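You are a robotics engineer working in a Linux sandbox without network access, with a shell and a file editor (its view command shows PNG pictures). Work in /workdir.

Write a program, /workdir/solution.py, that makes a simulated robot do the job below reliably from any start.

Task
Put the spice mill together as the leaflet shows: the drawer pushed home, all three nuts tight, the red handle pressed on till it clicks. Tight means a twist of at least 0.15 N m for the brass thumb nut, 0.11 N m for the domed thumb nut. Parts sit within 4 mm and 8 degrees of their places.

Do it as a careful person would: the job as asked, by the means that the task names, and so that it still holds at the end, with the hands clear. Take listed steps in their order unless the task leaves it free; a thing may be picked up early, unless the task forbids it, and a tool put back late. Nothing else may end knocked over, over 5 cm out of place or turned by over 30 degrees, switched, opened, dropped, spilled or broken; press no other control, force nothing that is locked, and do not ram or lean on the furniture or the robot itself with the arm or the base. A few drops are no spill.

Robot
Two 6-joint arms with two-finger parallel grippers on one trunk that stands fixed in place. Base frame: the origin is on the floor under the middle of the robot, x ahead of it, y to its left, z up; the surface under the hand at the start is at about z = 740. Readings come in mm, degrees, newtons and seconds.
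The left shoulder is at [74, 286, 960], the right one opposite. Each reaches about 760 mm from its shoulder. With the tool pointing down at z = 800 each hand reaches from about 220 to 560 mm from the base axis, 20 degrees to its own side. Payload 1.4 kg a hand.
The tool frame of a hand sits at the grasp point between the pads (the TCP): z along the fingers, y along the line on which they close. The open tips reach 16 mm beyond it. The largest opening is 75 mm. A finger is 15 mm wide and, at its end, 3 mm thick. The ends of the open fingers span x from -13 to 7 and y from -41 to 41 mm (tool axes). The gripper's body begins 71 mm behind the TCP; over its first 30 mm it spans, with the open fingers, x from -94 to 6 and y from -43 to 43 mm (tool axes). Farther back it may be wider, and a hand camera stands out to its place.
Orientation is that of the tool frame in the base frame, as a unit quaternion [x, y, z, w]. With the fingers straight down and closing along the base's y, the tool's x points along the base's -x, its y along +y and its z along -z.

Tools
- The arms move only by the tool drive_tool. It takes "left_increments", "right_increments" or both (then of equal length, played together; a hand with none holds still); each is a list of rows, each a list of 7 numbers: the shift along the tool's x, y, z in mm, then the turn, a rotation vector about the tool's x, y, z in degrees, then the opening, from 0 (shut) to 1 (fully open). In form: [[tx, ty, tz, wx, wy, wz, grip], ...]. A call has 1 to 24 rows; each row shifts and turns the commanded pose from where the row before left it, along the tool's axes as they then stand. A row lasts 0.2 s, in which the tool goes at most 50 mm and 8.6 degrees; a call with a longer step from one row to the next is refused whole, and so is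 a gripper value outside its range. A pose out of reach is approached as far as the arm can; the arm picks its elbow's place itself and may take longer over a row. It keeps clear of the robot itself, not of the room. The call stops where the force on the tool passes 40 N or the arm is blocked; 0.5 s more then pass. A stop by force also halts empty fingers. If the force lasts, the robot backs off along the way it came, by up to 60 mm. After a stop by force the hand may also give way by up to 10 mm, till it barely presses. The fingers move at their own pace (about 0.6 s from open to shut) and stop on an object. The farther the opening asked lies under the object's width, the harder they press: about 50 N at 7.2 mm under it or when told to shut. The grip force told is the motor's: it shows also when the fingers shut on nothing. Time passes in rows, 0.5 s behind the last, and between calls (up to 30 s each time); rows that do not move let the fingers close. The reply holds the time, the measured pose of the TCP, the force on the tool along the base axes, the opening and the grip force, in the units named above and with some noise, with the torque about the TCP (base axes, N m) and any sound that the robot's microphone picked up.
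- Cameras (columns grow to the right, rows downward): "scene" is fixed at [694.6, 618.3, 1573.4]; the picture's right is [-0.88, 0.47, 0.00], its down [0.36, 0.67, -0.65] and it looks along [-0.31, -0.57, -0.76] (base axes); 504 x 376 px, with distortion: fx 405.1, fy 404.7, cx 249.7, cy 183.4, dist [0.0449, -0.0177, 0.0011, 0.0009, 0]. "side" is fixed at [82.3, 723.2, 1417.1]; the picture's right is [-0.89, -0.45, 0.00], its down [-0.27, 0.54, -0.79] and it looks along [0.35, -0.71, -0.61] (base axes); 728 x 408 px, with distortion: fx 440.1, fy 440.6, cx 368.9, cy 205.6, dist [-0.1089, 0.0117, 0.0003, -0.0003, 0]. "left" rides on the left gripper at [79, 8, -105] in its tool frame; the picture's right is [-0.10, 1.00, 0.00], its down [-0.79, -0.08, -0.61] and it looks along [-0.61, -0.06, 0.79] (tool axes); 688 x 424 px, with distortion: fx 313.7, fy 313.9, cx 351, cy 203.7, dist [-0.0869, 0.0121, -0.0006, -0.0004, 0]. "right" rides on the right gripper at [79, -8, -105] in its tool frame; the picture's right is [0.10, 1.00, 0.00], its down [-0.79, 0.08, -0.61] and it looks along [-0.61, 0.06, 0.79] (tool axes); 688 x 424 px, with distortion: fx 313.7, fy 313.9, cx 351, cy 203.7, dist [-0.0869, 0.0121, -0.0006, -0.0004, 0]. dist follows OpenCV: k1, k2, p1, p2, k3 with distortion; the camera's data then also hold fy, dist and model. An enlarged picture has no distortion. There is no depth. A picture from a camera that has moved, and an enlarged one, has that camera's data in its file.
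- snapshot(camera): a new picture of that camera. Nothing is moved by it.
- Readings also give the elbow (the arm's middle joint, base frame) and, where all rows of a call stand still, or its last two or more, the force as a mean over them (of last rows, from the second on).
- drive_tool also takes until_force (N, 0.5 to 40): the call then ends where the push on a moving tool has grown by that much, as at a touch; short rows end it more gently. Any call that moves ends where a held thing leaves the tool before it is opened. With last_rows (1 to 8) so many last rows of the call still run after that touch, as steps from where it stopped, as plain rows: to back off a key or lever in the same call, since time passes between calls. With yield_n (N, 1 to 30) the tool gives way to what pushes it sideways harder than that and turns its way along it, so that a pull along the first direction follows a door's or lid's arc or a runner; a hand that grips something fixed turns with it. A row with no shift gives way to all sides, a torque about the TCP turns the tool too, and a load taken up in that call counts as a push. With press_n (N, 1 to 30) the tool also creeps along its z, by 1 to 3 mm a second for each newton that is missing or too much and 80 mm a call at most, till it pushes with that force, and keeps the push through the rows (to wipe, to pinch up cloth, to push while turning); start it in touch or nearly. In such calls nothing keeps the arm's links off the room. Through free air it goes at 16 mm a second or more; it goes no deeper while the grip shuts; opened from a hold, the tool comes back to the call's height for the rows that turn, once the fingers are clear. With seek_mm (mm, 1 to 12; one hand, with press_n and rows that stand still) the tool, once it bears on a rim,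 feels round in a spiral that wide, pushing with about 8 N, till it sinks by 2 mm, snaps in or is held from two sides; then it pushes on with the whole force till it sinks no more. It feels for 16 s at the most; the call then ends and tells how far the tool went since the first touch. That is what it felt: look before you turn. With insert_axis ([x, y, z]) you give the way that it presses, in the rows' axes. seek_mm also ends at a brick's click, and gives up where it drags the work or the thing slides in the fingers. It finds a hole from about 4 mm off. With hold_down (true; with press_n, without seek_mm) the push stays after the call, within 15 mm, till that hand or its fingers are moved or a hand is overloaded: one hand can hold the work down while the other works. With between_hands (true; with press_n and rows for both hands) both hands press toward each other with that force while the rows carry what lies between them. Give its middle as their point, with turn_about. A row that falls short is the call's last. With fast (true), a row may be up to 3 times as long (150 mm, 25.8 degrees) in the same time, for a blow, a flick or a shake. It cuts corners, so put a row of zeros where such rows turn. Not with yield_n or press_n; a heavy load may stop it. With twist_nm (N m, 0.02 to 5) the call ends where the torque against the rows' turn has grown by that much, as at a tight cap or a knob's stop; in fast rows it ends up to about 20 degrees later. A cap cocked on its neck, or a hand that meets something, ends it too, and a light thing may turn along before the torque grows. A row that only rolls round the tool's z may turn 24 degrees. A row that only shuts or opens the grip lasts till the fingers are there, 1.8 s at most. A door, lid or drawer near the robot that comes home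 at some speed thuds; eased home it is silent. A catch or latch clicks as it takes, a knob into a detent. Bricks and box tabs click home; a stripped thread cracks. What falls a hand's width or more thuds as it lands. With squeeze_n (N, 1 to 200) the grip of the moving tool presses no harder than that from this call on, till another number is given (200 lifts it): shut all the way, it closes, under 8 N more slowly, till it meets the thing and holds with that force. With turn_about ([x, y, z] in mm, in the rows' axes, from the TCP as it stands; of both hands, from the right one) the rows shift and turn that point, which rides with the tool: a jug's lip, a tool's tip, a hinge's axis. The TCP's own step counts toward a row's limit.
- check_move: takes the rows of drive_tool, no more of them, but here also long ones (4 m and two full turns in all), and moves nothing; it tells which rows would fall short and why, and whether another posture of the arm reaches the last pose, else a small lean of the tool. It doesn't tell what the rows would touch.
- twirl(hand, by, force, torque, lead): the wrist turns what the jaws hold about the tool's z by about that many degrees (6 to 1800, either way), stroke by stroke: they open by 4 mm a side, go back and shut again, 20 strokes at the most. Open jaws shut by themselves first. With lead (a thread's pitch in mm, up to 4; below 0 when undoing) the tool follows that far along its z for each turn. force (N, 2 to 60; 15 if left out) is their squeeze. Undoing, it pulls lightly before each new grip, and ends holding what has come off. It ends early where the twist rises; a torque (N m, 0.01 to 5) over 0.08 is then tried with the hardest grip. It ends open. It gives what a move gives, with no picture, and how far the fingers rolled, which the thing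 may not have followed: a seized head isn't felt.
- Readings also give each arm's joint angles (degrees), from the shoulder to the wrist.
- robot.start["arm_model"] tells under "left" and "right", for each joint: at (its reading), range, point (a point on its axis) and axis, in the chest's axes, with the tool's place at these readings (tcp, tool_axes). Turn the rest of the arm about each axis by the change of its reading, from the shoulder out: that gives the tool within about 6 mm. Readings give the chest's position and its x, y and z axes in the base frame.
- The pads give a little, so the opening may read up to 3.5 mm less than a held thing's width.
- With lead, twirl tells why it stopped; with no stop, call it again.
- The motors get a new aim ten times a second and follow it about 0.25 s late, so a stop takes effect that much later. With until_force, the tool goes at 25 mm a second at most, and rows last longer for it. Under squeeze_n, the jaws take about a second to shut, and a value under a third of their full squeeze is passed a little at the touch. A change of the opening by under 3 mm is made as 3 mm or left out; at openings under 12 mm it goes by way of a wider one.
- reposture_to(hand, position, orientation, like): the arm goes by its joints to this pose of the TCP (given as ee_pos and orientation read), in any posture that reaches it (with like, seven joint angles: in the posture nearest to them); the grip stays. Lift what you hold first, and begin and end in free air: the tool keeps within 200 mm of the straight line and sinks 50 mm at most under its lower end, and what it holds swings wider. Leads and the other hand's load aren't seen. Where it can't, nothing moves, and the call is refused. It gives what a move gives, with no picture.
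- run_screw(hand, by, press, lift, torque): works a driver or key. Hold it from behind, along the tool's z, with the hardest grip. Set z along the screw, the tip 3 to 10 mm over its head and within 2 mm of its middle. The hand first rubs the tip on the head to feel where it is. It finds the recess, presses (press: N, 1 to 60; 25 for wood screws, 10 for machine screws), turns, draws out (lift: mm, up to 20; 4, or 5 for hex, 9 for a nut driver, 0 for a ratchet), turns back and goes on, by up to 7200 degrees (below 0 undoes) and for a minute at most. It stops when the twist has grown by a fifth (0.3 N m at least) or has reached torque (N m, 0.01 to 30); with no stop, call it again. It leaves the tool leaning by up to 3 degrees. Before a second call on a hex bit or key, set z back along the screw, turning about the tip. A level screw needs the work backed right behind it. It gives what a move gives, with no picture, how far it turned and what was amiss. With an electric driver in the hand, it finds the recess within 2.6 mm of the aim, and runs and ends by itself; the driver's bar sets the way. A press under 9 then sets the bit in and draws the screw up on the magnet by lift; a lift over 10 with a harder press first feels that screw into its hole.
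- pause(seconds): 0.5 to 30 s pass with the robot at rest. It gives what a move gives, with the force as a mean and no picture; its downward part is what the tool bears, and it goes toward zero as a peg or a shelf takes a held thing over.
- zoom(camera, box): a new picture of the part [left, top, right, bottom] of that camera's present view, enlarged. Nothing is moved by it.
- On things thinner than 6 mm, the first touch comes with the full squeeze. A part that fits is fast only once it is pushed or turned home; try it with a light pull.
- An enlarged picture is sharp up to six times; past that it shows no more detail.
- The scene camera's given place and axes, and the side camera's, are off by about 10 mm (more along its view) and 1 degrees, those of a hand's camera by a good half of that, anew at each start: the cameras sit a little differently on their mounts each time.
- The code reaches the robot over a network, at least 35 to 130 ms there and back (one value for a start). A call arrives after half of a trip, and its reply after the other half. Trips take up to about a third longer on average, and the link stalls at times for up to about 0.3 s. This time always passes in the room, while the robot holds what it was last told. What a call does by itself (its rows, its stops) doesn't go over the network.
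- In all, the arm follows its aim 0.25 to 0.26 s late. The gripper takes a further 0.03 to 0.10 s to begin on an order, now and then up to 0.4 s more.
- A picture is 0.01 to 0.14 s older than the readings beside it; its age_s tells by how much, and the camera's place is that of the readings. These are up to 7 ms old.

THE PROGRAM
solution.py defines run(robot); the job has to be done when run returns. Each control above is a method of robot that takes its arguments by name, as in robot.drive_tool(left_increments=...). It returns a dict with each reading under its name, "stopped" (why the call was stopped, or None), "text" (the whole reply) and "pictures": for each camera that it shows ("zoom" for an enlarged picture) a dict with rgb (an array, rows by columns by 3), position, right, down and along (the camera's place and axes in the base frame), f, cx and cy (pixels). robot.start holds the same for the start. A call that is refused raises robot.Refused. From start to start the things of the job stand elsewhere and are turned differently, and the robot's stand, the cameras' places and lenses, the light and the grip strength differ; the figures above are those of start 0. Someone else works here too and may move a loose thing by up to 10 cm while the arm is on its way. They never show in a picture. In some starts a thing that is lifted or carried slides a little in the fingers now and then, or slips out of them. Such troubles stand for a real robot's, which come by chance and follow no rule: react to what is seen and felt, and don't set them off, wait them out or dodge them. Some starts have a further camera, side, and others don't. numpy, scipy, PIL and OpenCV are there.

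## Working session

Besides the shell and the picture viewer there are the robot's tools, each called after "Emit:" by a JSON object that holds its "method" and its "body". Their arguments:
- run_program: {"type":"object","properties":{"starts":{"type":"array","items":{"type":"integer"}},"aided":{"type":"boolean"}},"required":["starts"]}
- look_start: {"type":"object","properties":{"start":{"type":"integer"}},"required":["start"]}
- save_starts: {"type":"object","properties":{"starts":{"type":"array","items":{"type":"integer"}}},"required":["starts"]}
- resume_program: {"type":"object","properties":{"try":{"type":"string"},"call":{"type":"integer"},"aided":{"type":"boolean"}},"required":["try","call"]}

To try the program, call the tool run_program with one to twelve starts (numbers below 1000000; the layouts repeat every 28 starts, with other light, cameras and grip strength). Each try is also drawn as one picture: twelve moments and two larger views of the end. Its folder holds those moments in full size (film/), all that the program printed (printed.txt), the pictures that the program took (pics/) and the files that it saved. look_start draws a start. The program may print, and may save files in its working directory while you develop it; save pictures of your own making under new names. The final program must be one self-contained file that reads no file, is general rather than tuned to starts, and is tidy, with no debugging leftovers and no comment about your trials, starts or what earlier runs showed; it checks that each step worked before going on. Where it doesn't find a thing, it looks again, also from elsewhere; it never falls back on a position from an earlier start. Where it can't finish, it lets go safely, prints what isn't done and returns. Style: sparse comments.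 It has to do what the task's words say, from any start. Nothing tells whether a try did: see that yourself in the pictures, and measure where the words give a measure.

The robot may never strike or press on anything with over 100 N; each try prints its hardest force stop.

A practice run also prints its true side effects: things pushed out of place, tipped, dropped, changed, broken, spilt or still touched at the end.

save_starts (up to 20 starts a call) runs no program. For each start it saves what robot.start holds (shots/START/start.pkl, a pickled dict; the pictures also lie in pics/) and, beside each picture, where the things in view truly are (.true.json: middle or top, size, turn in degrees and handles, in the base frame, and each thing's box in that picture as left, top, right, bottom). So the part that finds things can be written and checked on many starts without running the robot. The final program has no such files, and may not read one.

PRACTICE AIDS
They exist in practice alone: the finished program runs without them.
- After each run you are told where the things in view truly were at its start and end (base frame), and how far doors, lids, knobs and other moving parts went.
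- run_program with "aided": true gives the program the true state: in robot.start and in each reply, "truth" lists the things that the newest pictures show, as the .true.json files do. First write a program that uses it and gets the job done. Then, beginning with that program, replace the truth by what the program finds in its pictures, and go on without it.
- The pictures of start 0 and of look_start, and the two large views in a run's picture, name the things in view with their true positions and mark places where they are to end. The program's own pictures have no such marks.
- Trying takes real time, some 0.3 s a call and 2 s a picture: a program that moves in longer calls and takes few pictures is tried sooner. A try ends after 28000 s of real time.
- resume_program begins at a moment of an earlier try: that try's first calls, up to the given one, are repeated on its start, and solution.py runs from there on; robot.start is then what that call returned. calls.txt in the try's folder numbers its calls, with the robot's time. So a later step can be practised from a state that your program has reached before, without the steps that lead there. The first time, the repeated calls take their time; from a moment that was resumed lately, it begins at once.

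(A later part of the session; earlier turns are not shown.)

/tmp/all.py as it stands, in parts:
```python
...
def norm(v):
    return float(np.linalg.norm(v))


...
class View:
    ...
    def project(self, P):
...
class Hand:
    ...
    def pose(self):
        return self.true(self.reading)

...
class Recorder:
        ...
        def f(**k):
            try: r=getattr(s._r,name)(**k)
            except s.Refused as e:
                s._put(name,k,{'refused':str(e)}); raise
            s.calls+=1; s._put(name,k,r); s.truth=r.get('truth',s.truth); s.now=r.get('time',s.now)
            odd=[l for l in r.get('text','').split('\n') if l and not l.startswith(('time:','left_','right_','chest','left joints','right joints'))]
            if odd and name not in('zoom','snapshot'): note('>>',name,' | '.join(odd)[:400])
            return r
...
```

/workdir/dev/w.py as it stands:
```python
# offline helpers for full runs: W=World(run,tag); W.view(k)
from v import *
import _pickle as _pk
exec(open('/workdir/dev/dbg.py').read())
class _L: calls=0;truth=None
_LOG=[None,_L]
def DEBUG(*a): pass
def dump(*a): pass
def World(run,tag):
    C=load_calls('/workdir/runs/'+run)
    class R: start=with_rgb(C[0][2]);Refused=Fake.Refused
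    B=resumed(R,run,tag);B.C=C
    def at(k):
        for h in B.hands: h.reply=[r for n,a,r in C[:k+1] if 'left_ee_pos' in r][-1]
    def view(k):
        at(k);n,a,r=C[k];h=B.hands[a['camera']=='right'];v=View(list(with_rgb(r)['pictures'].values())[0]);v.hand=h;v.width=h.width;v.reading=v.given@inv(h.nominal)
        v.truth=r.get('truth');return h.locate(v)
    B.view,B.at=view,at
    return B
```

Emit:
{"method": "run_program", "body": {"starts": [42,43,44,45,46,47,48,49,50,51], "aided": true}}

```text
start 42: the program ran to its end; ended at 647 s after 388 calls; force stops 0; side effects: mill hopper was dropped, not set down; mill wheel was dropped, not set down; mill spindle was dropped, not set down; picture: runs/036_start42/film.png
truly, at the start (base frame, mm): wooden mill body middle [506.0, -183.0, 790.0], turned -84.0 degrees; mill drawer middle [581.0, -541.0, 771.0], turned 85.0 degrees; ring burr middle [480.0, 23.0, 764.0], turned 17.0 degrees; burr spindle middle [541.0, 37.0, 814.0], turned -89.0 degrees; iron hopper middle [450.0, 232.0, 775.0], turned 35.0 degrees; washer middle [330.0, 120.0, 759.0], turned -89.0 degrees; washer middle [330.0, 180.0, 759.0], turned -89.0 degrees; white spacer middle [361.0, -113.0, 746.0], turned -130.0 degrees; brass setting wheel middle [311.0, -60.0, 744.0], turned 83.0 degrees; iron crank middle [452.0, -412.0, 771.0], turned -90.0 degrees; brass thumb nut middle [468.0, -46.0, 750.0], turned -127.0 degrees; brass thumb nut middle [419.0, 76.0, 760.0], turned 42.0 degrees; domed thumb nut middle [287.0, -425.0, 761.0], turned 15.0 degrees; red crank handle middle [275.0, -266.0, 753.0], turned 26.0 degrees; green parts board middle [427.0, -459.0, 749.0], turned -90.0 degrees; cream parts board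 middle [440.0, 141.0, 760.0], turned -89.0 degrees
truly, at the end (base frame, mm): wooden mill body middle [506.0, -183.0, 790.0], turned -84.0 degrees; mill drawer middle [581.0, -541.0, 771.0], turned 85.0 degrees; ring burr middle [480.0, 22.0, 764.0], turned 18.0 degrees; burr spindle middle [399.0, 5.0, 812.0], turned -104.0 degrees; iron hopper middle [428.0, 134.0, 775.0], turned 32.0 degrees; washer middle [337.0, 99.0, 751.0], turned -104.0 degrees; washer middle [330.0, 180.0, 759.0], turned -89.0 degrees; white spacer middle [361.0, -113.0, 746.0], turned -130.0 degrees; brass setting wheel middle [371.0, -41.0, 744.0], turned 89.0 degrees; iron crank middle [460.0, -408.0, 771.0], turned -98.0 degrees; brass thumb nut middle [468.0, -46.0, 750.0], turned -127.0 degrees; brass thumb nut middle [419.0, 75.0, 760.0], turned 42.0 degrees; domed thumb nut middle [287.0, -424.0, 761.0], turned 15.0 degrees; red crank handle middle [345.0, -355.0, 763.0], turned 34.0 degrees; green parts board middle [427.0, -459.0, 749.0], turned -90.0 degrees; leaflet middle [728.0, -136.0, 873.0], turned -85.0 degrees
Trouble: dropped
Trouble: dropped
Trouble: dropped
Trouble: the hopper is not where it was
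Trouble: dropped
Trouble: dropped
Trouble: the left hand was stopped in row 6 (left hand): the held thing left the tool; the commanded pose is now the measured one
Trouble: dropped

start 43: the program ran to its end; ended at 520 s after 324 calls; force stops 0; side effects: none; picture: runs/036_start43/film.png
truly, at the start (base frame, mm): wooden mill body middle [483.0, -138.0, 790.0], turned -104.0 degrees; mill drawer middle [328.0, -486.0, 771.0], turned 5.0 degrees; ring burr middle [599.0, 108.0, 761.0], turned -109.0 degrees; burr spindle middle [539.0, 30.0, 814.0], turned -90.0 degrees; iron hopper middle [465.0, 170.0, 775.0], turned 108.0 degrees; washer middle [329.0, 115.0, 759.0], turned -90.0 degrees; washer middle [329.0, 175.0, 759.0], turned -90.0 degrees; white spacer middle [262.0, -382.0, 746.0], turned -68.0 degrees; brass setting wheel middle [558.0, -580.0, 754.0], turned -160.0 degrees; iron crank middle [464.0, -407.0, 771.0], turned -90.0 degrees; brass thumb nut middle [265.0, -52.0, 750.0], turned -78.0 degrees; brass thumb nut middle [292.0, -191.0, 750.0], turned 11.0 degrees; domed thumb nut middle [251.0, -137.0, 751.0], turned 36.0 degrees; red crank handle middle [522.0, -367.0, 763.0], turned -179.0 degrees; cream parts board middle [439.0, 135.0, 760.0], turned -90.0 degrees; green parts board middle [439.0, -455.0, 749.0], turned -90.0 degrees
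truly, at the end (base frame, mm): wooden mill body middle [483.0, -138.0, 790.0], turned -104.0 degrees; mill drawer middle [328.0, -486.0, 771.0], turned 5.0 degrees; ring burr middle [599.0, 108.0, 761.0], turned -109.0 degrees; burr spindle middle [539.0, 31.0, 814.0], turned -89.0 degrees; iron hopper middle [441.0, 68.0, 775.0], turned 123.0 degrees; washer middle [329.0, 115.0, 759.0], turned -90.0 degrees; washer middle [328.0, 174.0, 759.0], turned -94.0 degrees; white spacer middle [357.0, -324.0, 756.0], turned -31.0 degrees; brass setting wheel middle [558.0, -580.0, 754.0], turned -160.0 degrees; iron crank middle [472.0, -371.0, 770.0], turned -89.0 degrees; brass thumb nut middle [265.0, -52.0, 750.0], turned -78.0 degrees; brass thumb nut middle [292.0, -191.0, 750.0], turned 11.0 degrees; domed thumb nut middle [251.0, -137.0, 751.0], turned 36.0 degrees; red crank handle middle [511.0, -318.0, 763.0], turned 91.0 degrees; green parts board middle [439.0, -455.0, 749.0], turned -90.0 degrees; leaflet middle [742.0, -182.0, 873.0], turned -81.0 degrees
Trouble: dropped
Trouble: dropped
Trouble: dropped
Trouble: dropped
Trouble: dropped
Trouble: dropped

start 44: the program ran to its end; ended at 599 s after 346 calls; force stops 0; side effects: none; picture: runs/036_start44/film.png
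truly, at the start (base frame, mm): wooden mill body middle [491.0, -111.0, 790.0], turned -63.0 degrees; mill drawer middle [384.0, -513.0, 771.0], turned -126.0 degrees; ring burr middle [270.0, 147.0, 759.0], turned 26.0 degrees; burr spindle middle [539.0, 80.0, 814.0], turned -90.0 degrees; iron hopper middle [554.0, 281.0, 775.0], turned -28.0 degrees; washer middle [329.0, 165.0, 759.0], turned -90.0 degrees; washer middle [329.0, 225.0, 759.0], turned -90.0 degrees; white spacer middle [356.0, -27.0, 746.0], turned -11.0 degrees; brass setting wheel middle [350.0, -136.0, 744.0], turned -29.0 degrees; iron crank middle [464.0, -357.0, 771.0], turned -90.0 degrees; brass thumb nut middle [294.0, 271.0, 760.0], turned 1.0 degrees; brass thumb nut middle [421.0, 223.0, 760.0], turned -20.0 degrees; domed thumb nut middle [556.0, -318.0, 761.0], turned 69.0 degrees; red crank handle middle [582.0, -502.0, 763.0], turned 150.0 degrees; cream parts board middle [439.0, 185.0, 760.0], turned -90.0 degrees; green parts board middle [439.0, -405.0, 749.0], turned -90.0 degrees
truly, at the end (base frame, mm): wooden mill body middle [491.0, -111.0, 790.0], turned -63.0 degrees; mill drawer middle [384.0, -513.0, 771.0], turned -127.0 degrees; ring burr middle [356.0, 40.0, 764.0], turned 67.0 degrees; burr spindle middle [313.0, -26.0, 748.0], turned -68.0 degrees; iron hopper middle [511.0, 164.0, 775.0], turned -34.0 degrees; washer middle [329.0, 166.0, 759.0], turned -98.0 degrees; washer middle [329.0, 225.0, 759.0], turned -90.0 degrees; white spacer middle [339.0, -64.0, 746.0], turned 82.0 degrees; brass setting wheel middle [350.0, -136.0, 744.0], turned -29.0 degrees; iron crank middle [501.0, -314.0, 762.0], turned 79.0 degrees; brass thumb nut middle [294.0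, 271.0, 760.0], turned 1.0 degrees; brass thumb nut middle [421.0, 223.0, 760.0], turned -20.0 degrees; domed thumb nut middle [556.0, -318.0, 761.0], turned 69.0 degrees; red crank handle middle [552.0, -391.0, 763.0], turned -67.0 degrees; cream parts board middle [439.0, 185.0, 760.0], turned -90.0 degrees; leaflet middle [728.0, -140.0, 873.0], turned -94.0 degrees
Trouble: dropped
Trouble: the fingers missed the spindle
Trouble: dropped
Trouble: dropped
Trouble: dropped
Trouble: dropped
Trouble: dropped

start 45: the program ran to its end; ended at 1802 s after 1063 calls; force stops 0; side effects: none; picture: runs/036_start45/film.png
truly, at the start (base frame, mm): wooden mill body middle [475.0, 12.0, 790.0], turned -88.0 degrees; mill drawer middle [347.0, -260.0, 771.0], turned -135.0 degrees; ring burr middle [351.0, 34.0, 754.0], turned 1.0 degrees; burr spindle middle [537.0, 188.0, 814.0], turned -92.0 degrees; iron hopper middle [489.0, 388.0, 775.0], turned -23.0 degrees; washer middle [330.0, 280.0, 759.0], turned -92.0 degrees; washer middle [332.0, 340.0, 759.0], turned -92.0 degrees; white spacer middle [474.0, -404.0, 756.0], turned -84.0 degrees; brass setting wheel middle [507.0, -294.0, 754.0], turned 30.0 degrees; iron crank middle [456.0, -231.0, 771.0], turned -94.0 degrees; brass thumb nut middle [497.0, 232.0, 760.0], turned -28.0 degrees; brass thumb nut middle [391.0, 204.0, 760.0], turned 87.0 degrees; domed thumb nut middle [551.0, -180.0, 761.0], turned -40.0 degrees; red crank handle middle [348.0, -130.0, 763.0], turned 11.0 degrees; cream parts board middle [441.0, 296.0, 760.0], turned -92.0 degrees; green parts board middle [427.0, -277.0, 749.0], turned -94.0 degrees
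truly, at the end (base frame, mm): wooden mill body middle [476.0, 8.0, 790.0], turned -87.0 degrees; mill drawer middle [347.0, -260.0, 771.0], turned -135.0 degrees; ring burr middle [396.0, -376.0, 764.0], turned -14.0 degrees; burr spindle middle [537.0, 188.0, 814.0], turned -92.0 degrees; iron hopper middle [496.0, 389.0, 775.0], turned -23.0 degrees; washer middle [330.0, 280.0, 759.0], turned -92.0 degrees; washer middle [351.0, 315.0, 751.0], turned -99.0 degrees; white spacer middle [500.0, -267.0, 756.0], turned -64.0 degrees; brass setting wheel middle [507.0, -294.0, 754.0], turned 30.0 degrees; iron crank middle [401.0, -44.0, 749.0], turned -63.0 degrees; brass thumb nut middle [497.0, 232.0, 760.0], turned -28.0 degrees; brass thumb nut middle [391.0, 204.0, 760.0], turned 87.0 degrees; domed thumb nut middle [551.0, -180.0, 761.0], turned -40.0 degrees; red crank handle middle [350.0, -133.0, 763.0], turned -55.0 degrees; green parts board middle [427.0, -277.0, 749.0], turned -94.0 degrees; napkin middle [626.0, -570.0, 763.0], its own corners [[633.0, -585.0, 741.0], [689.0, -651.0, 745.0], [702.0, -579.0, 771.0], [507.0, -483.0, 743.0]], 23% lying open
Trouble: a parts board was not found
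Trouble: dropped
Trouble: dropped
Trouble: the first washer is nowhere to be seen
Trouble: the first washer is nowhere to be seen
Trouble: the first washer is nowhere to be seen
Trouble: the first washer is nowhere to be seen
Trouble: dropped
Trouble: the fingers missed the crank
Trouble: the crank is not where it was
Trouble: the crank is nowhere to be seen
Trouble: the crank is not where it was
Trouble: dropped
Trouble: dropped
Trouble: dropped

start 46: the program ran to its end; ended at 560 s after 340 calls; force stops 0; side effects: none; picture: runs/036_start46/film.png
truly, at the start (base frame, mm): wooden mill body middle [557.0, -132.0, 790.0], turned -76.0 degrees; mill drawer middle [407.0, -324.0, 771.0], turned -158.0 degrees; ring burr middle [505.0, 84.0, 764.0], turned 105.0 degrees; burr spindle middle [639.0, 30.0, 814.0], turned -90.0 degrees; iron hopper middle [656.0, 188.0, 775.0], turned -107.0 degrees; washer middle [429.0, 115.0, 759.0], turned -90.0 degrees; washer middle [429.0, 175.0, 759.0], turned -90.0 degrees; white spacer middle [370.0, -88.0, 746.0], turned -161.0 degrees; brass setting wheel middle [640.0, -564.0, 754.0], turned -115.0 degrees; iron crank middle [563.0, -404.0, 771.0], turned -93.0 degrees; brass thumb nut middle [540.0, 262.0, 760.0], turned 171.0 degrees; brass thumb nut middle [439.0, -203.0, 750.0], turned -157.0 degrees; domed thumb nut middle [433.0, -140.0, 751.0], turned 177.0 degrees; red crank handle middle [677.0, -499.0, 763.0], turned -148.0 degrees; cream parts board middle [539.0, 135.0, 760.0], turned -90.0 degrees
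truly, at the end (base frame, mm): wooden mill body middle [557.0, -132.0, 790.0], turned -76.0 degrees; mill drawer middle [407.0, -324.0, 771.0], turned -158.0 degrees; ring burr middle [505.0, 84.0, 764.0], turned 104.0 degrees; burr spindle middle [650.0, 28.0, 836.0], turned -91.0 degrees; iron hopper middle [660.0, 187.0, 775.0], turned -108.0 degrees; washer middle [429.0, 115.0, 759.0], turned -90.0 degrees; washer middle [428.0, 175.0, 759.0], turned -90.0 degrees; white spacer middle [404.0, -5.0, 756.0], turned -161.0 degrees; brass setting wheel middle [640.0, -564.0, 755.0], turned -115.0 degrees; iron crank middle [554.0, -326.0, 765.0], turned -92.0 degrees; brass thumb nut middle [540.0, 262.0, 760.0], turned 171.0 degrees; brass thumb nut middle [439.0, -203.0, 750.0], turned -157.0 degrees; domed thumb nut middle [399.0, -141.0, 751.0], turned -73.0 degrees; red crank handle middle [674.0, -500.0, 763.0], turned -154.0 degrees; cream parts board middle [539.0, 135.0, 760.0], turned -90.0 degrees; green parts board middle [535.0, -450.0, 749.0], turned -93.0 degrees
Trouble: dropped
Trouble: dropped
Trouble: dropped
Trouble: dropped
Trouble: dropped
Trouble: the right hand was stopped in row 6 (right hand): the held thing left the tool; the commanded pose is now the measured one
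Trouble: dropped

start 47: the program ran to its end; ended at 1007 s after 602 calls; force stops 0; side effects: none; picture: runs/036_start47/film.png
truly, at the start (base frame, mm): wooden mill body middle [484.0, -124.0, 790.0], turned -62.0 degrees; mill drawer middle [329.0, -479.0, 771.0], turned -149.0 degrees; ring burr middle [341.0, 13.0, 758.0], turned -172.0 degrees; burr spindle middle [539.0, 80.0, 814.0], turned -90.0 degrees; iron hopper middle [506.0, 284.0, 775.0], turned 108.0 degrees; washer middle [329.0, 165.0, 759.0], turned -90.0 degrees; washer middle [329.0, 225.0, 759.0], turned -90.0 degrees; white spacer middle [622.0, -456.0, 746.0], turned -107.0 degrees; brass setting wheel middle [331.0, -115.0, 744.0], turned -96.0 degrees; iron crank middle [464.0, -357.0, 771.0], turned -90.0 degrees; brass thumb nut middle [278.0, 153.0, 751.0], turned 103.0 degrees; brass thumb nut middle [544.0, 16.0, 750.0], turned -178.0 degrees; domed thumb nut middle [265.0, -234.0, 751.0], turned 72.0 degrees; red crank handle middle [552.0, -376.0, 763.0], turned -15.0 degrees; green parts board middle [439.0, -405.0, 749.0], turned -90.0 degrees; cream parts board middle [439.0, 185.0, 760.0], turned -90.0 degrees
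truly, at the end (base frame, mm): wooden mill body middle [484.0, -124.0, 790.0], turned -62.0 degrees; mill drawer middle [329.0, -479.0, 771.0], turned -149.0 degrees; ring burr middle [341.0, 13.0, 758.0], turned -172.0 degrees; burr spindle middle [485.0, 40.0, 812.0], turned -95.0 degrees; iron hopper middle [508.0, 282.0, 775.0], turned 107.0 degrees; washer middle [434.0, 98.0, 751.0], turned -119.0 degrees; washer middle [329.0, 225.0, 759.0], turned -90.0 degrees; white spacer middle [622.0, -456.0, 746.0], turned -107.0 degrees; brass setting wheel middle [370.0, -72.0, 744.0], turned -90.0 degrees; iron crank middle [479.0, -167.0, 828.0], turned -92.0 degrees; brass thumb nut middle [278.0, 153.0, 751.0], turned 103.0 degrees; brass thumb nut middle [544.0, 16.0, 750.0], turned -178.0 degrees; domed thumb nut middle [265.0, -234.0, 751.0], turned 72.0 degrees; red crank handle middle [401.0, -32.0, 753.0], turned -132.0 degrees; cream parts board middle [439.0, 185.0, 760.0], turned -90.0 degrees; green parts board middle [439.0, -405.0, 749.0], turned -90.0 degrees
Trouble: dropped
Trouble: dropped
Trouble: dropped
Trouble: the crank is nowhere to be seen
Trouble: the crank is nowhere to be seen
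Trouble: the crank is nowhere to be seen
Trouble: the crank is nowhere to be seen
Trouble: dropped
Trouble: dropped
Trouble: dropped

start 48: the program ran to its end; ended at 731 s after 448 calls; force stops 0; side effects: none; picture: runs/036_start48/film.png
truly, at the start (base frame, mm): wooden mill body middle [551.0, -105.0, 790.0], turned -93.0 degrees; mill drawer middle [346.0, -553.0, 770.0], turned -94.0 degrees; ring burr middle [314.0, 136.0, 754.0], turned 55.0 degrees; burr spindle middle [589.0, 80.0, 814.0], turned -90.0 degrees; iron hopper middle [534.0, 319.0, 775.0], turned -161.0 degrees; washer middle [379.0, 165.0, 759.0], turned -90.0 degrees; washer middle [379.0, 225.0, 759.0], turned -90.0 degrees; white spacer middle [479.0, -293.0, 756.0], turned -47.0 degrees; brass setting wheel middle [402.0, -45.0, 744.0], turned 95.0 degrees; iron crank middle [514.0, -359.0, 771.0], turned -94.0 degrees; brass thumb nut middle [342.0, 65.0, 760.0], turned 50.0 degrees; brass thumb nut middle [416.0, -8.0, 750.0], turned -22.0 degrees; domed thumb nut middle [561.0, -511.0, 761.0], turned -28.0 degrees; red crank handle middle [572.0, -449.0, 763.0], turned -149.0 degrees; green parts board middle [486.0, -405.0, 749.0], turned -94.0 degrees; cream parts board middle [489.0, 185.0, 760.0], turned -90.0 degrees
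truly, at the end (base frame, mm): wooden mill body middle [551.0, -105.0, 790.0], turned -93.0 degrees; mill drawer middle [346.0, -553.0, 770.0], turned -94.0 degrees; ring burr middle [315.0, 137.0, 754.0], turned 56.0 degrees; burr spindle middle [588.0, 80.0, 814.0], turned -89.0 degrees; iron hopper middle [522.0, 212.0, 775.0], turned 179.0 degrees; washer middle [362.0, 82.0, 751.0], turned -111.0 degrees; washer middle [379.0, 225.0, 759.0], turned -90.0 degrees; white spacer middle [479.0, -293.0, 756.0], turned -47.0 degrees; brass setting wheel middle [402.0, -45.0, 744.0], turned 95.0 degrees; iron crank middle [520.0, -312.0, 769.0], turned -98.0 degrees; brass thumb nut middle [342.0, 65.0, 760.0], turned 49.0 degrees; brass thumb nut middle [416.0, -8.0, 750.0], turned -22.0 degrees; domed thumb nut middle [561.0, -511.0, 761.0], turned -28.0 degrees; red crank handle middle [738.0, -396.0, 753.0], turned -149.0 degrees; cream parts board middle [489.0, 185.0, 760.0], turned -90.0 degrees; green parts board middle [486.0, -405.0, 749.0], turned -94.0 degrees
Trouble: dropped
Trouble: dropped
Trouble: dropped
Trouble: dropped
Trouble: dropped
Trouble: no grip can move the handle
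Trouble: no grip can move the handle
Trouble: no grip can move the handle
Trouble: no grip can move the handle
Trouble: dropped

start 49: the program ran to its end; ended at 548 s after 326 calls; force stops 0; side effects: none; picture: runs/036_start49/film.png
truly, at the start (base frame, mm): wooden mill body middle [443.0, -235.0, 790.0], turned -94.0 degrees; mill drawer middle [313.0, -584.0, 771.0], turned 107.0 degrees; ring burr middle [215.0, 135.0, 754.0], turned -151.0 degrees; burr spindle middle [489.0, -20.0, 814.0], turned -90.0 degrees; iron hopper middle [409.0, 136.0, 775.0], turned -168.0 degrees; washer middle [279.0, 65.0, 759.0], turned -90.0 degrees; washer middle [279.0, 125.0, 759.0], turned -90.0 degrees; white spacer middle [360.0, -450.0, 756.0], turned -125.0 degrees; brass setting wheel middle [319.0, -258.0, 744.0], turned -51.0 degrees; iron crank middle [414.0, -457.0, 771.0], turned -90.0 degrees; brass thumb nut middle [300.0, -326.0, 750.0], turned -29.0 degrees; brass thumb nut middle [299.0, 3.0, 760.0], turned -178.0 degrees; domed thumb nut middle [206.0, -218.0, 751.0], turned -78.0 degrees; red crank handle middle [332.0, -387.0, 763.0], turned -25.0 degrees; cream parts board middle [389.0, 85.0, 760.0], turned -90.0 degrees; green parts board middle [389.0, -505.0, 749.0], turned -90.0 degrees
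truly, at the end (base frame, mm): wooden mill body middle [443.0, -235.0, 790.0], turned -94.0 degrees; mill drawer middle [313.0, -584.0, 771.0], turned 107.0 degrees; ring burr middle [215.0, 135.0, 754.0], turned -151.0 degrees; burr spindle middle [326.0, -33.0, 758.0], turned -72.0 degrees; iron hopper middle [414.0, 96.0, 775.0], turned 177.0 degrees; washer middle [308.0, 53.0, 751.0], turned -77.0 degrees; washer middle [279.0, 125.0, 759.0], turned -90.0 degrees; white spacer middle [411.0, -393.0, 756.0], turned -112.0 degrees; brass setting wheel middle [319.0, -258.0, 744.0], turned -51.0 degrees; iron crank middle [414.0, -457.0, 771.0], turned -90.0 degrees; brass thumb nut middle [300.0, -326.0, 750.0], turned -29.0 degrees; brass thumb nut middle [299.0, 3.0, 760.0], turned -178.0 degrees; domed thumb nut middle [321.0, -107.0, 751.0], turned 112.0 degrees; red crank handle middle [332.0, -386.0, 763.0], turned -24.0 degrees; green parts board middle [389.0, -505.0, 749.0], turned -90.0 degrees; leaflet middle [687.0, -205.0, 873.0], turned -89.0 degrees
Trouble: dropped
Trouble: dropped
Trouble: dropped
Trouble: dropped
Trouble: dropped
Trouble: dropped

start 50: the program ran to its end; ended at 2258 s after 1316 calls; force stops 0; side effects: none; picture: runs/036_start50/film.png
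truly, at the start (base frame, mm): wooden mill body middle [530.0, -75.0, 790.0], turned -93.0 degrees; mill drawer middle [346.0, -481.0, 770.0], turned 170.0 degrees; ring burr middle [536.0, 129.0, 764.0], turned -5.0 degrees; burr spindle middle [589.0, 130.0, 814.0], turned -90.0 degrees; iron hopper middle [614.0, 328.0, 775.0], turned 171.0 degrees; washer middle [379.0, 215.0, 759.0], turned -90.0 degrees; washer middle [379.0, 275.0, 759.0], turned -90.0 degrees; white spacer middle [607.0, -427.0, 756.0], turned 145.0 degrees; brass setting wheel middle [571.0, -471.0, 754.0], turned 1.0 degrees; iron crank middle [506.0, -288.0, 771.0], turned -94.0 degrees; brass thumb nut middle [413.0, -142.0, 750.0], turned 125.0 degrees; brass thumb nut middle [297.0, 194.0, 750.0], turned 126.0 degrees; domed thumb nut middle [481.0, 51.0, 751.0], turned 128.0 degrees; red crank handle middle [615.0, -255.0, 763.0], turned 64.0 degrees; green parts board middle [478.0, -334.0, 749.0], turned -94.0 degrees; cream parts board middle [489.0, 235.0, 760.0], turned -90.0 degrees
truly, at the end (base frame, mm): wooden mill body middle [530.0, -75.0, 790.0], turned -93.0 degrees; mill drawer middle [346.0, -481.0, 770.0], turned 170.0 degrees; ring burr middle [383.0, 130.0, 764.0], turned -5.0 degrees; burr spindle middle [555.0, 30.0, 787.0], turned -115.0 degrees; iron hopper middle [517.0, 127.0, 788.0], turned 145.0 degrees; washer middle [377.0, 148.0, 779.0], turned -102.0 degrees; washer middle [379.0, 275.0, 759.0], turned -90.0 degrees; white spacer middle [607.0, -426.0, 756.0], turned 145.0 degrees; brass setting wheel middle [579.0, -362.0, 754.0], turned 23.0 degrees; iron crank middle [496.0, -218.0, 766.0], turned -90.0 degrees; brass thumb nut middle [413.0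, -142.0, 750.0], turned 125.0 degrees; brass thumb nut middle [297.0, 194.0, 750.0], turned 126.0 degrees; domed thumb nut middle [402.0, 21.0, 751.0], turned -154.0 degrees; red crank handle middle [617.0, -255.0, 763.0], turned 64.0 degrees; green parts board middle [478.0, -334.0, 749.0], turned -94.0 degrees; napkin middle [677.0, -620.0, 763.0], its own corners [[683.0, -635.0, 741.0], [740.0, -701.0, 745.0], [752.0, -629.0, 771.0], [557.0, -533.0, 743.0]], 23% lying open
Trouble: dropped
Trouble: no grip can move the spindle
Trouble: the fingers missed the spindle
Trouble: no grip can move the spindle
Trouble: no grip can move the spindle
Trouble: dropped
Trouble: no grip can move the first washer
Trouble: the first washer is nowhere to be seen
Trouble: the first washer is nowhere to be seen
Trouble: the first washer is nowhere to be seen
Trouble: dropped
Trouble: dropped
Trouble: the hopper is nowhere to be seen
Trouble: the hopper is nowhere to be seen
Trouble: the hopper is nowhere to be seen
Trouble: the hopper is nowhere to be seen
Trouble: dropped
Trouble: the left hand was stopped in row 5 (left hand): the held thing left the tool; the commanded pose is now the measured one
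Trouble: the domed nut is not where it was
Trouble: the domed nut is not where it was
Trouble: the domed nut is nowhere to be seen
Trouble: dropped

start 51: the program ran to its end; ended at 604 s after 358 calls; force stops 0; side effects: none; picture: runs/036_start51/film.png
truly, at the start (base frame, mm): wooden mill body middle [530.0, -89.0, 790.0], turned -92.0 degrees; mill drawer middle [417.0, -528.0, 771.0], turned 27.0 degrees; ring burr middle [591.0, 28.0, 759.0], turned -108.0 degrees; burr spindle middle [585.0, 90.0, 814.0], turned -92.0 degrees; iron hopper middle [533.0, 275.0, 775.0], turned 61.0 degrees; washer middle [378.0, 182.0, 759.0], turned -92.0 degrees; washer middle [381.0, 242.0, 759.0], turned -92.0 degrees; white spacer middle [517.0, -272.0, 756.0], turned 46.0 degrees; brass setting wheel middle [492.0, -220.0, 744.0], turned -42.0 degrees; iron crank middle [514.0, -357.0, 771.0], turned -90.0 degrees; brass thumb nut middle [393.0, -31.0, 750.0], turned 107.0 degrees; brass thumb nut middle [339.0, 43.0, 750.0], turned -125.0 degrees; domed thumb nut middle [299.0, -233.0, 751.0], turned 67.0 degrees; red crank handle middle [597.0, -234.0, 753.0], turned 130.0 degrees; cream parts board middle [489.0, 198.0, 760.0], turned -92.0 degrees; green parts board middle [489.0, -405.0, 749.0], turned -90.0 degrees
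truly, at the end (base frame, mm): wooden mill body middle [530.0, -89.0, 790.0], turned -92.0 degrees; mill drawer middle [417.0, -528.0, 771.0], turned 27.0 degrees; ring burr middle [591.0, 28.0, 759.0], turned -108.0 degrees; burr spindle middle [593.0, 82.0, 836.0], turned -92.0 degrees; iron hopper middle [534.0, 276.0, 775.0], turned 60.0 degrees; washer middle [377.0, 181.0, 759.0], turned -92.0 degrees; washer middle [380.0, 242.0, 759.0], turned -92.0 degrees; white spacer middle [548.0, -270.0, 756.0], turned 46.0 degrees; brass setting wheel middle [493.0, -220.0, 744.0], turned -40.0 degrees; iron crank middle [510.0, -273.0, 764.0], turned -105.0 degrees; brass thumb nut middle [393.0, -31.0, 750.0], turned 107.0 degrees; brass thumb nut middle [339.0, 43.0, 750.0], turned -125.0 degrees; domed thumb nut middle [299.0, -233.0, 751.0], turned 67.0 degrees; red crank handle middle [370.0, -397.0, 763.0], turned 134.0 degrees; green parts board middle [489.0, -405.0, 749.0], turned -90.0 degrees; leaflet middle [762.0, -114.0, 873.0], turned -90.0 degrees
Trouble: dropped
Trouble: dropped
Trouble: dropped
Trouble: the right hand was stopped in row 6 (right hand): the held thing left the tool; the commanded pose is now the measured one
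Trouble: dropped
Trouble: dropped
Trouble: dropped
```

```bash
cd /workdir; for d in runs/036_start*; do echo "## $d $(grep -E 'RESULT.*False' $d/out.txt | sed 's/.*RESULT//' | tr '\n' ';')"; done; cat dm.py | head -20; cat dev/q1.py
```

```text
## runs/036_start42 
## runs/036_start43 
## runs/036_start44 
## runs/036_start45  first washer False; crank False;
## runs/036_start46 
## runs/036_start47  crank False;
## runs/036_start48  handle False;
## runs/036_start49 
## runs/036_start50  spindle False; first washer False; hopper False; domed nut False;
## runs/036_start51 
import sys,glob,os,numpy as np,cv2
# dm.py run lo hi [cols]: debug pictures and plain ones between two calls
r,lo,hi=sys.argv[1],int(sys.argv[2]),int(sys.argv[3]);cols=int(sys.argv[4]) if len(sys.argv)>4 else 3
D={}
sys.path.insert(0,'dev');from off import load_calls
import pickle
base=int(sys.argv[5]) if len(sys.argv)>5 else None
for k,(n,a,x) in enumerate(load_calls('runs/'+r)):
    if base is not None and k and x.get('pictures'): D[k+base]=[p['file'] for p in x['pictures'].values()]
for f in sorted(glob.glob(f'runs/{r}/d*.jpg')):
    k=int(os.path.basename(f)[1:5]);D[k]=[x for x in D.get(k,[]) if x.endswith('jpg')]+[f]
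fs=[f for k in sorted(D) if lo<=k<=hi for f in D[k]]
w=1500//cols;h=w*424//688
ims=[cv2.resize(cv2.imread(f),(w,h),interpolation=cv2.INTER_AREA) for f in fs]
while len(ims)%cols: ims.append(ims[0]*0)
cv2.imwrite('/tmp/a.png',np.vstack([np.hstack(ims[k:k+cols]) for k in range(0,len(ims),cols)]))
import pickle,sys
def calls(run):
    f=open('/workdir/runs/%s/calls.pkl'%run,'rb');C=[]
    while True:
        try: C.append(pickle.load(f))
        except EOFError: return C
if __name__=='__main__':
    C=calls(sys.argv[1]);lo,hi=int(sys.argv[2]),int(sys.argv[3]);names=sys.argv[4:]
    for k,(n,a,r) in enumerate(C):
        if lo<=k<=hi and n in('zoom','snapshot'):
            print(k,[(t['name'][:10],t['yaw'],t.get('tilt'),t.get('centre')) for t in r.get('truth',[]) if any(x in t['name'] for x in names)])
```

```bash
cd /workdir; grep -E 'board|TROUBLE' runs/036_start45/out.txt | head -8 | cut -c1-160; echo; awk '/DROP first washer/,/RESULT first washer/' runs/036_start45/out.txt | grep -vE 'tight way|regain' | cut -c1-150 | head -24; echo; awk '/DROP crank/,/RESULT crank/' runs/036_start45/out.txt | grep -vE 'tight way|regain' | cut -c1-150 | head -30; echo ---50; awk '/DROP domed/,/RESULT domed/' runs/036_start50/out.txt | grep -vE 'tight way|regain' | cut -c1-150 | head -40
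```

```text
[46 64s] board 0.84 [0.77 0.77 0.37 0.84 0.29]
[46 64s] board 0 []
[46 64s] TROUBLE Trouble('a parts board was not found') find_boards:1339 < find_all:1390 < survey:1440 < attempt:2256
[95 159s] board 0.77 [0.77 0.77 0.37 0.33 0.36]
[95 159s] board 0.83 [0.83 0.4  0.47 0.4  0.83]
[111 216s] TROUBLE Trouble('dropped') step:2393 < attempt:2256
[156 287s] TROUBLE Trouble('dropped') step:2393 < attempt:2256
[266 462s] TROUBLE Trouble('the first washer is nowhere to be seen') find:1512 < step:2377 < attempt:2256

[153 284s] DROP first washer 2 [340.14 320.65 821.37]
[156 287s] === state first_washer cpu 73
[156 287s] TROUBLE Trouble('dropped') step:2393 < attempt:2256
[174 317s] examine first washer [0.09 0.06] [322.   342.36 758.99] [-1.36 -3.38 -0.04] 1.0
[220 389s] examine first washer [0.09 0.06] [323.73 347.19 757.78] [ 0.38  0.71 -0.68] 1.0
[266 462s] examine first washer [0.1  0.06] [321.49 347.34 758.2 ] [-2.13  1.23 -0.54] 1.0
[266 462s] TROUBLE Trouble('the first washer is nowhere to be seen') find:1512 < step:2377 < attempt:2256
[315 541s] examine first washer [0.11 0.06] [323.71 342.7  757.54] [ 0.46 -3.86 -0.61] 1.0
[315 541s] TROUBLE Trouble('the first washer is nowhere to be seen') find:1512 < step:2377 < attempt:2256
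[364 626s] examine first washer [0.09 0.06] [586.99 247.83 744.18] [ 2.76 -3.49 -0.39] 0.58
[368 630s] examine first washer [0.13 0.07] [586.07 253.14 741.97] [ 1.43  2.33 -2.59] 0.63
[372 636s] examine first washer [0.15 0.06] [583.6  297.26 743.68] [-2.26 -0.98 -1.2 ] 0.55
[376 643s] examine first washer [0.06 0.06] [592.76 391.74 745.97] [3.33 6.08 0.42] 0.87
[376 643s] TROUBLE Trouble('the first washer is nowhere to be seen') find:1512 < step:2377 < attempt:2256
[425 720s] examine first washer [0.1  0.07] [323.38 347.22 758.15] [ 0.19  0.4  -0.18] 1.0
[425 720s] TROUBLE Trouble('the first washer is nowhere to be seen') find:1512 < step:2377 < attempt:2256
[425 720s] ===== RESULT first washer False

[436 739s] DROP crank 7 [415.27 -20.98 926.23]
[439 742s] === state crank cpu 113
[439 742s] TROUBLE Trouble('dropped') step:2393 < attempt:2256
[457 775s] examine crank [0.15 0.15] [392.26 -30.32 750.79] [-0.54  0.91 -0.5 ] 1.0
[461 780s] examine crank [0.15 0.15] [398.47 -28.37 749.44] [ 5.97  2.25 -1.89] 1.0
[465 785s] examine crank [0.21 0.21] [384.31 -12.43 751.13] [ 0.55 -1.2  -0.31] 1.0
[469 792s] examine crank [0.2 0.2] [223.58 -69.14 749.22] [-1.62 -0.94 -2.13] 1.0
[516 873s] examine crank [0.12 0.13] [511.64 393.01 760.73] [ 1.26 -9.46 -0.57] 1.0
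[522 887s] examine crank [0.21 0.23] [385.05 -10.43 751.33] [ 1.95 -1.35  0.12] 1.0
[526 892s] examine crank [0.27 0.27] [392.89 -28.03 751.58] [ 1.54 -0.54  0.62] 1.0
[530 898s] examine crank [0.1  0.14] [400.1  -46.09 751.02] [-2.17  6.28 -0.43] 1.0
[530 898s] route ring burr right 10 0.88 0.62 False [ 402.77 -374.37  750.  ] 1.0
[533 911s] examine ring burr [0.69] [345.16  38.64 753.05] [ 1.24  0.03 -0.85] 1.0
[538 921s] pick ring burr right 10 off [ 0.6   0.43 -0.36] width 48.2
[541 927s] load ring burr [0.8] (array([-0.61,  0.02, -0.21]), array([ 0.11, -0.35, -0.  ]))
[543 931s] put down ring burr right 10 [-2.58 -0.41  0.19] [-0.7  0.1  2.3]
[546 934s] route crank left 42 1.95 1.71 True [400.   0. 887.] 1.0
[549 941s] examine crank [0.21 0.31] [403.66 -42.64 750.86] [ 10.77 -14.61  -0.72] 1.0
[549 941s] route crank left 49 3.29 2.68 True [400.   0. 887.] 1.0
[551 943s] examine crank [0.28 0.28] [405.13 -43.9  751.06] [ 1.47 -1.26  0.2 ] 1.0
[556 953s] missed 0.0 [-6.38 -1.88 -1.51]
[559 956s] TROUBLE Trouble('the fingers missed the crank') pick:1638 < fetch:1693 < step:2380 < attempt:2256
[575 987s] examine crank [0.18 0.18] [390.78 -40.01 750.04] [ 3.67 -6.1  -1.35] 1.0
[579 993s] examine crank [0.14 0.16] [396.57 -40.99 751.79] [ 0.42 11.88 -0.04] 1.0
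[583 999s] examine crank [0.12 0.13] [391.98 -42.08 751.69] [ 1.05 -1.25 -0.06] 1.0
[587 1007s] examine crank [0.21 0.2 ] [224.7  -69.64 752.28] [-1.97 -3.08  0.91] 1.0
[633 1082s] examine crank [0.25 0.2 ] [390.66 -38.04 749.28] [  6.13 -10.2   -1.85] 1.0
[637 1087s] examine crank [0.16 0.13] [398.06 -52.73 751.83] [-1.7   5.09  0.  ] 1.0
[641 1093s] examine crank [0.13 0.13] [391.22 -41.69 751.5 ] [ 0.15 -1.29  0.15] 1.0
[641 1093s] route crank left 42 1.72 1.47 True [400.   0. 887.] 1.0
---50
[1063 1815s] DROP domed nut 0 [395.67   9.79 780.76]
[1066 1818s] === state domed_nut cpu 298
[1066 1818s] TROUBLE Trouble('dropped') step:2393 < attempt:2256
[1080 1841s] either way domed nut 0.28 0.26
[1080 1841s] either way domed nut 0.54 0.39
[1080 1841s] either way domed nut 0.53 0.4
[1080 1841s] either way domed nut 0.54 0.39
[1080 1841s] either way domed nut 0.3 0.02
[1080 1841s] either way domed nut 0.34 0.21
[1080 1841s] either way domed nut 0.54 0.39
[1084 1855s] either way domed nut 0.62 0.35
[1084 1855s] examine domed nut [0.62] [399.04  25.71 747.54] [-1.72  0.91 -2.97] -0.01
[1084 1855s] route domed nut left -50 1.71 2.22 True [400.   0. 909.] 1.0
[1087 1866s] either way domed nut 0.53 0.33
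[1087 1866s] examine domed nut [0.53] [400.07  20.78 747.37] [ 1.03 -4.93 -0.17] -0.01
[1091 1872s] pick domed nut left -50 off [-0.37 -0.41 -0.47] width 20.1
[1092 1874s] >> drive_tool stopped in row 5 (left hand): the held thing left the tool; the commanded pose is now the measured one
[1092 1874s] TROUBLE Trouble('the left hand was stopped in row 5 (left hand): the held thing left the tool; the commanded pose is now the measured one
[1107 1894s] either way domed nut 0.42 0.2
[1107 1894s] either way domed nut 0.42 0.18
[1107 1894s] either way domed nut 0.29 0.08
[1107 1894s] either way domed nut 0.23 0.09
[1111 1904s] either way domed nut 0.33 0.22
[1111 1904s] either way domed nut 0.34 0.2
[1111 1904s] examine domed nut [0.33 0.34] [544.47  71.38 750.9 ] [ 1.18  0.25 -2.22] 0.0
[1115 1909s] either way domed nut 0.34 0.21
[1115 1909s] either way domed nut 0.34 0.22
[1115 1909s] examine domed nut [0.34 0.34] [542.97  71.41 753.7 ] [-0.08  0.4   0.75] 0.19
[1121 1928s] examine domed nut [0.05 0.05] [537.82 185.84 761.09] [-1.15 -3.73  0.12] -0.0
[1125 1934s] examine domed nut [0.04 0.08] [564.34 177.43 760.88] [-0.79 11.18  0.11] -0.0
[1125 1934s] route domed nut left 12292.0 7.16 5.66 False [375.3  -40.31 750.95] 0.0
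[1127 1947s] examine domed nut [0.03 0.01] [546.64  79.59 750.72] [ 2.17  8.21 -0.18] 0.0
[1127 1947s] TROUBLE Trouble('the domed nut is not where it was') inspect:1519 < pick:1627 < fetch:1693 < step:2380 < attempt:2256
[1136 1961s] either way domed nut 0.5 0.39
[1136 1961s] either way domed nut 0.36 0.18
[1136 1961s] either way domed nut 0.22 0.15
[1136 1961s] either way domed nut 0.51 0.38
[1136 1961s] either way domed nut 0.23 0.15
[1140 1972s] examine domed nut [0.11 0.15] [404.57  17.59 749.71] [ 1.74 -8.63 -1.5 ] 0.0
[1144 1976s] examine domed nut [0.12 0.14] [402.51  16.81 751.8 ] [-0.54 -9.71  0.56] -0.0
```

```bash
cd /workdir/dev; export OMP_NUM_THREADS=1; cat > sh.py <<'EOF'
# sh.py run tag out  k,x,y,z,size ... : crops of plain pictures round points
from w import *
import v as _v;_v.note=lambda *a:0
def crops(B,items,cols=4,w=370):
    ims=[]
    for k,P,size in items:
        v=B.view(k);uv=v.project(np.array(P,float));r=size*v.f[0]/norm(v.pose[:3,3]-P)
        M=np.array([[w/2/r,0,w/2-uv[0]*w/2/r],[0,w/2/r,w/2-uv[1]*w/2/r]]);im=cv2.warpAffine(v.rgb,M,(w,w),flags=cv2.INTER_CUBIC)
        cv2.putText(im,str(k),(3,18),0,.6,(255,255,0),2);ims.append(im[...,::-1])
    return ims
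def save(ims,cols=4):
    while len(ims)%cols: ims.append(ims[0]*0)
    cv2.imwrite('/tmp/a.png',np.vstack([np.hstack(ims[k:k+cols]) for k in range(0,len(ims),cols)]))
def pics(B,lo,hi): return [k for k in range(lo,hi+1) if B.C[k][0] in('zoom','snapshot')]
EOF
cat > t17.py <<'EOF'
from sh import *
B=World('036_start45','first_washer');ks=pics(B,157,172);print(ks)
ims=crops(B,[(k,(351,315,751),60) for k in ks[:2]])
ims+=crops(B,[(k,(401,-44,749),80) for k in pics(B,440,461)[-2:]])
B=World('036_start50','domed_nut');ks=pics(B,1093,1107)+pics(B,1128,1144);print(ks)
ims+=crops(B,[(k,(402,21,751),50) for k in ks[:2]+ks[-2:]])
save(ims)
EOF
python3 t17.py; python3 q1.py 036_start50 1080 1145 domed | cut -c1-120 | sed -n '1p;5,8p;$p'; python3 q1.py 036_start45 455 462 crank | head -2
```

```text
[163, 165, 167, 170, 172]
[1101, 1103, 1105, 1107, 1132, 1134, 1136, 1138, 1140, 1142, 1144]
1080 [('domed thum', 155.0, 90, [402.0, 25.0, 751.0])]
1101 [('domed thum', -154.0, 159, [402.0, 21.0, 751.0])]
1103 [('domed thum', -154.0, 159, [402.0, 21.0, 751.0])]
1105 [('domed thum', -154.0, 159, [402.0, 21.0, 751.0])]
1107 [('domed thum', -154.0, 159, [402.0, 21.0, 751.0])]
1144 [('domed thum', -154.0, 159, [402.0, 21.0, 751.0])]
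455 [('iron crank', -66.0, 90, [402.0, -32.0, 749.0]), ('red crank ', -55.0, 87, [350.0, -133.0, 763.0])]
457 [('iron crank', -66.0, 90, [402.0, -32.0, 749.0]), ('red crank ', -55.0, 87, [350.0, -133.0, 763.0])]
```

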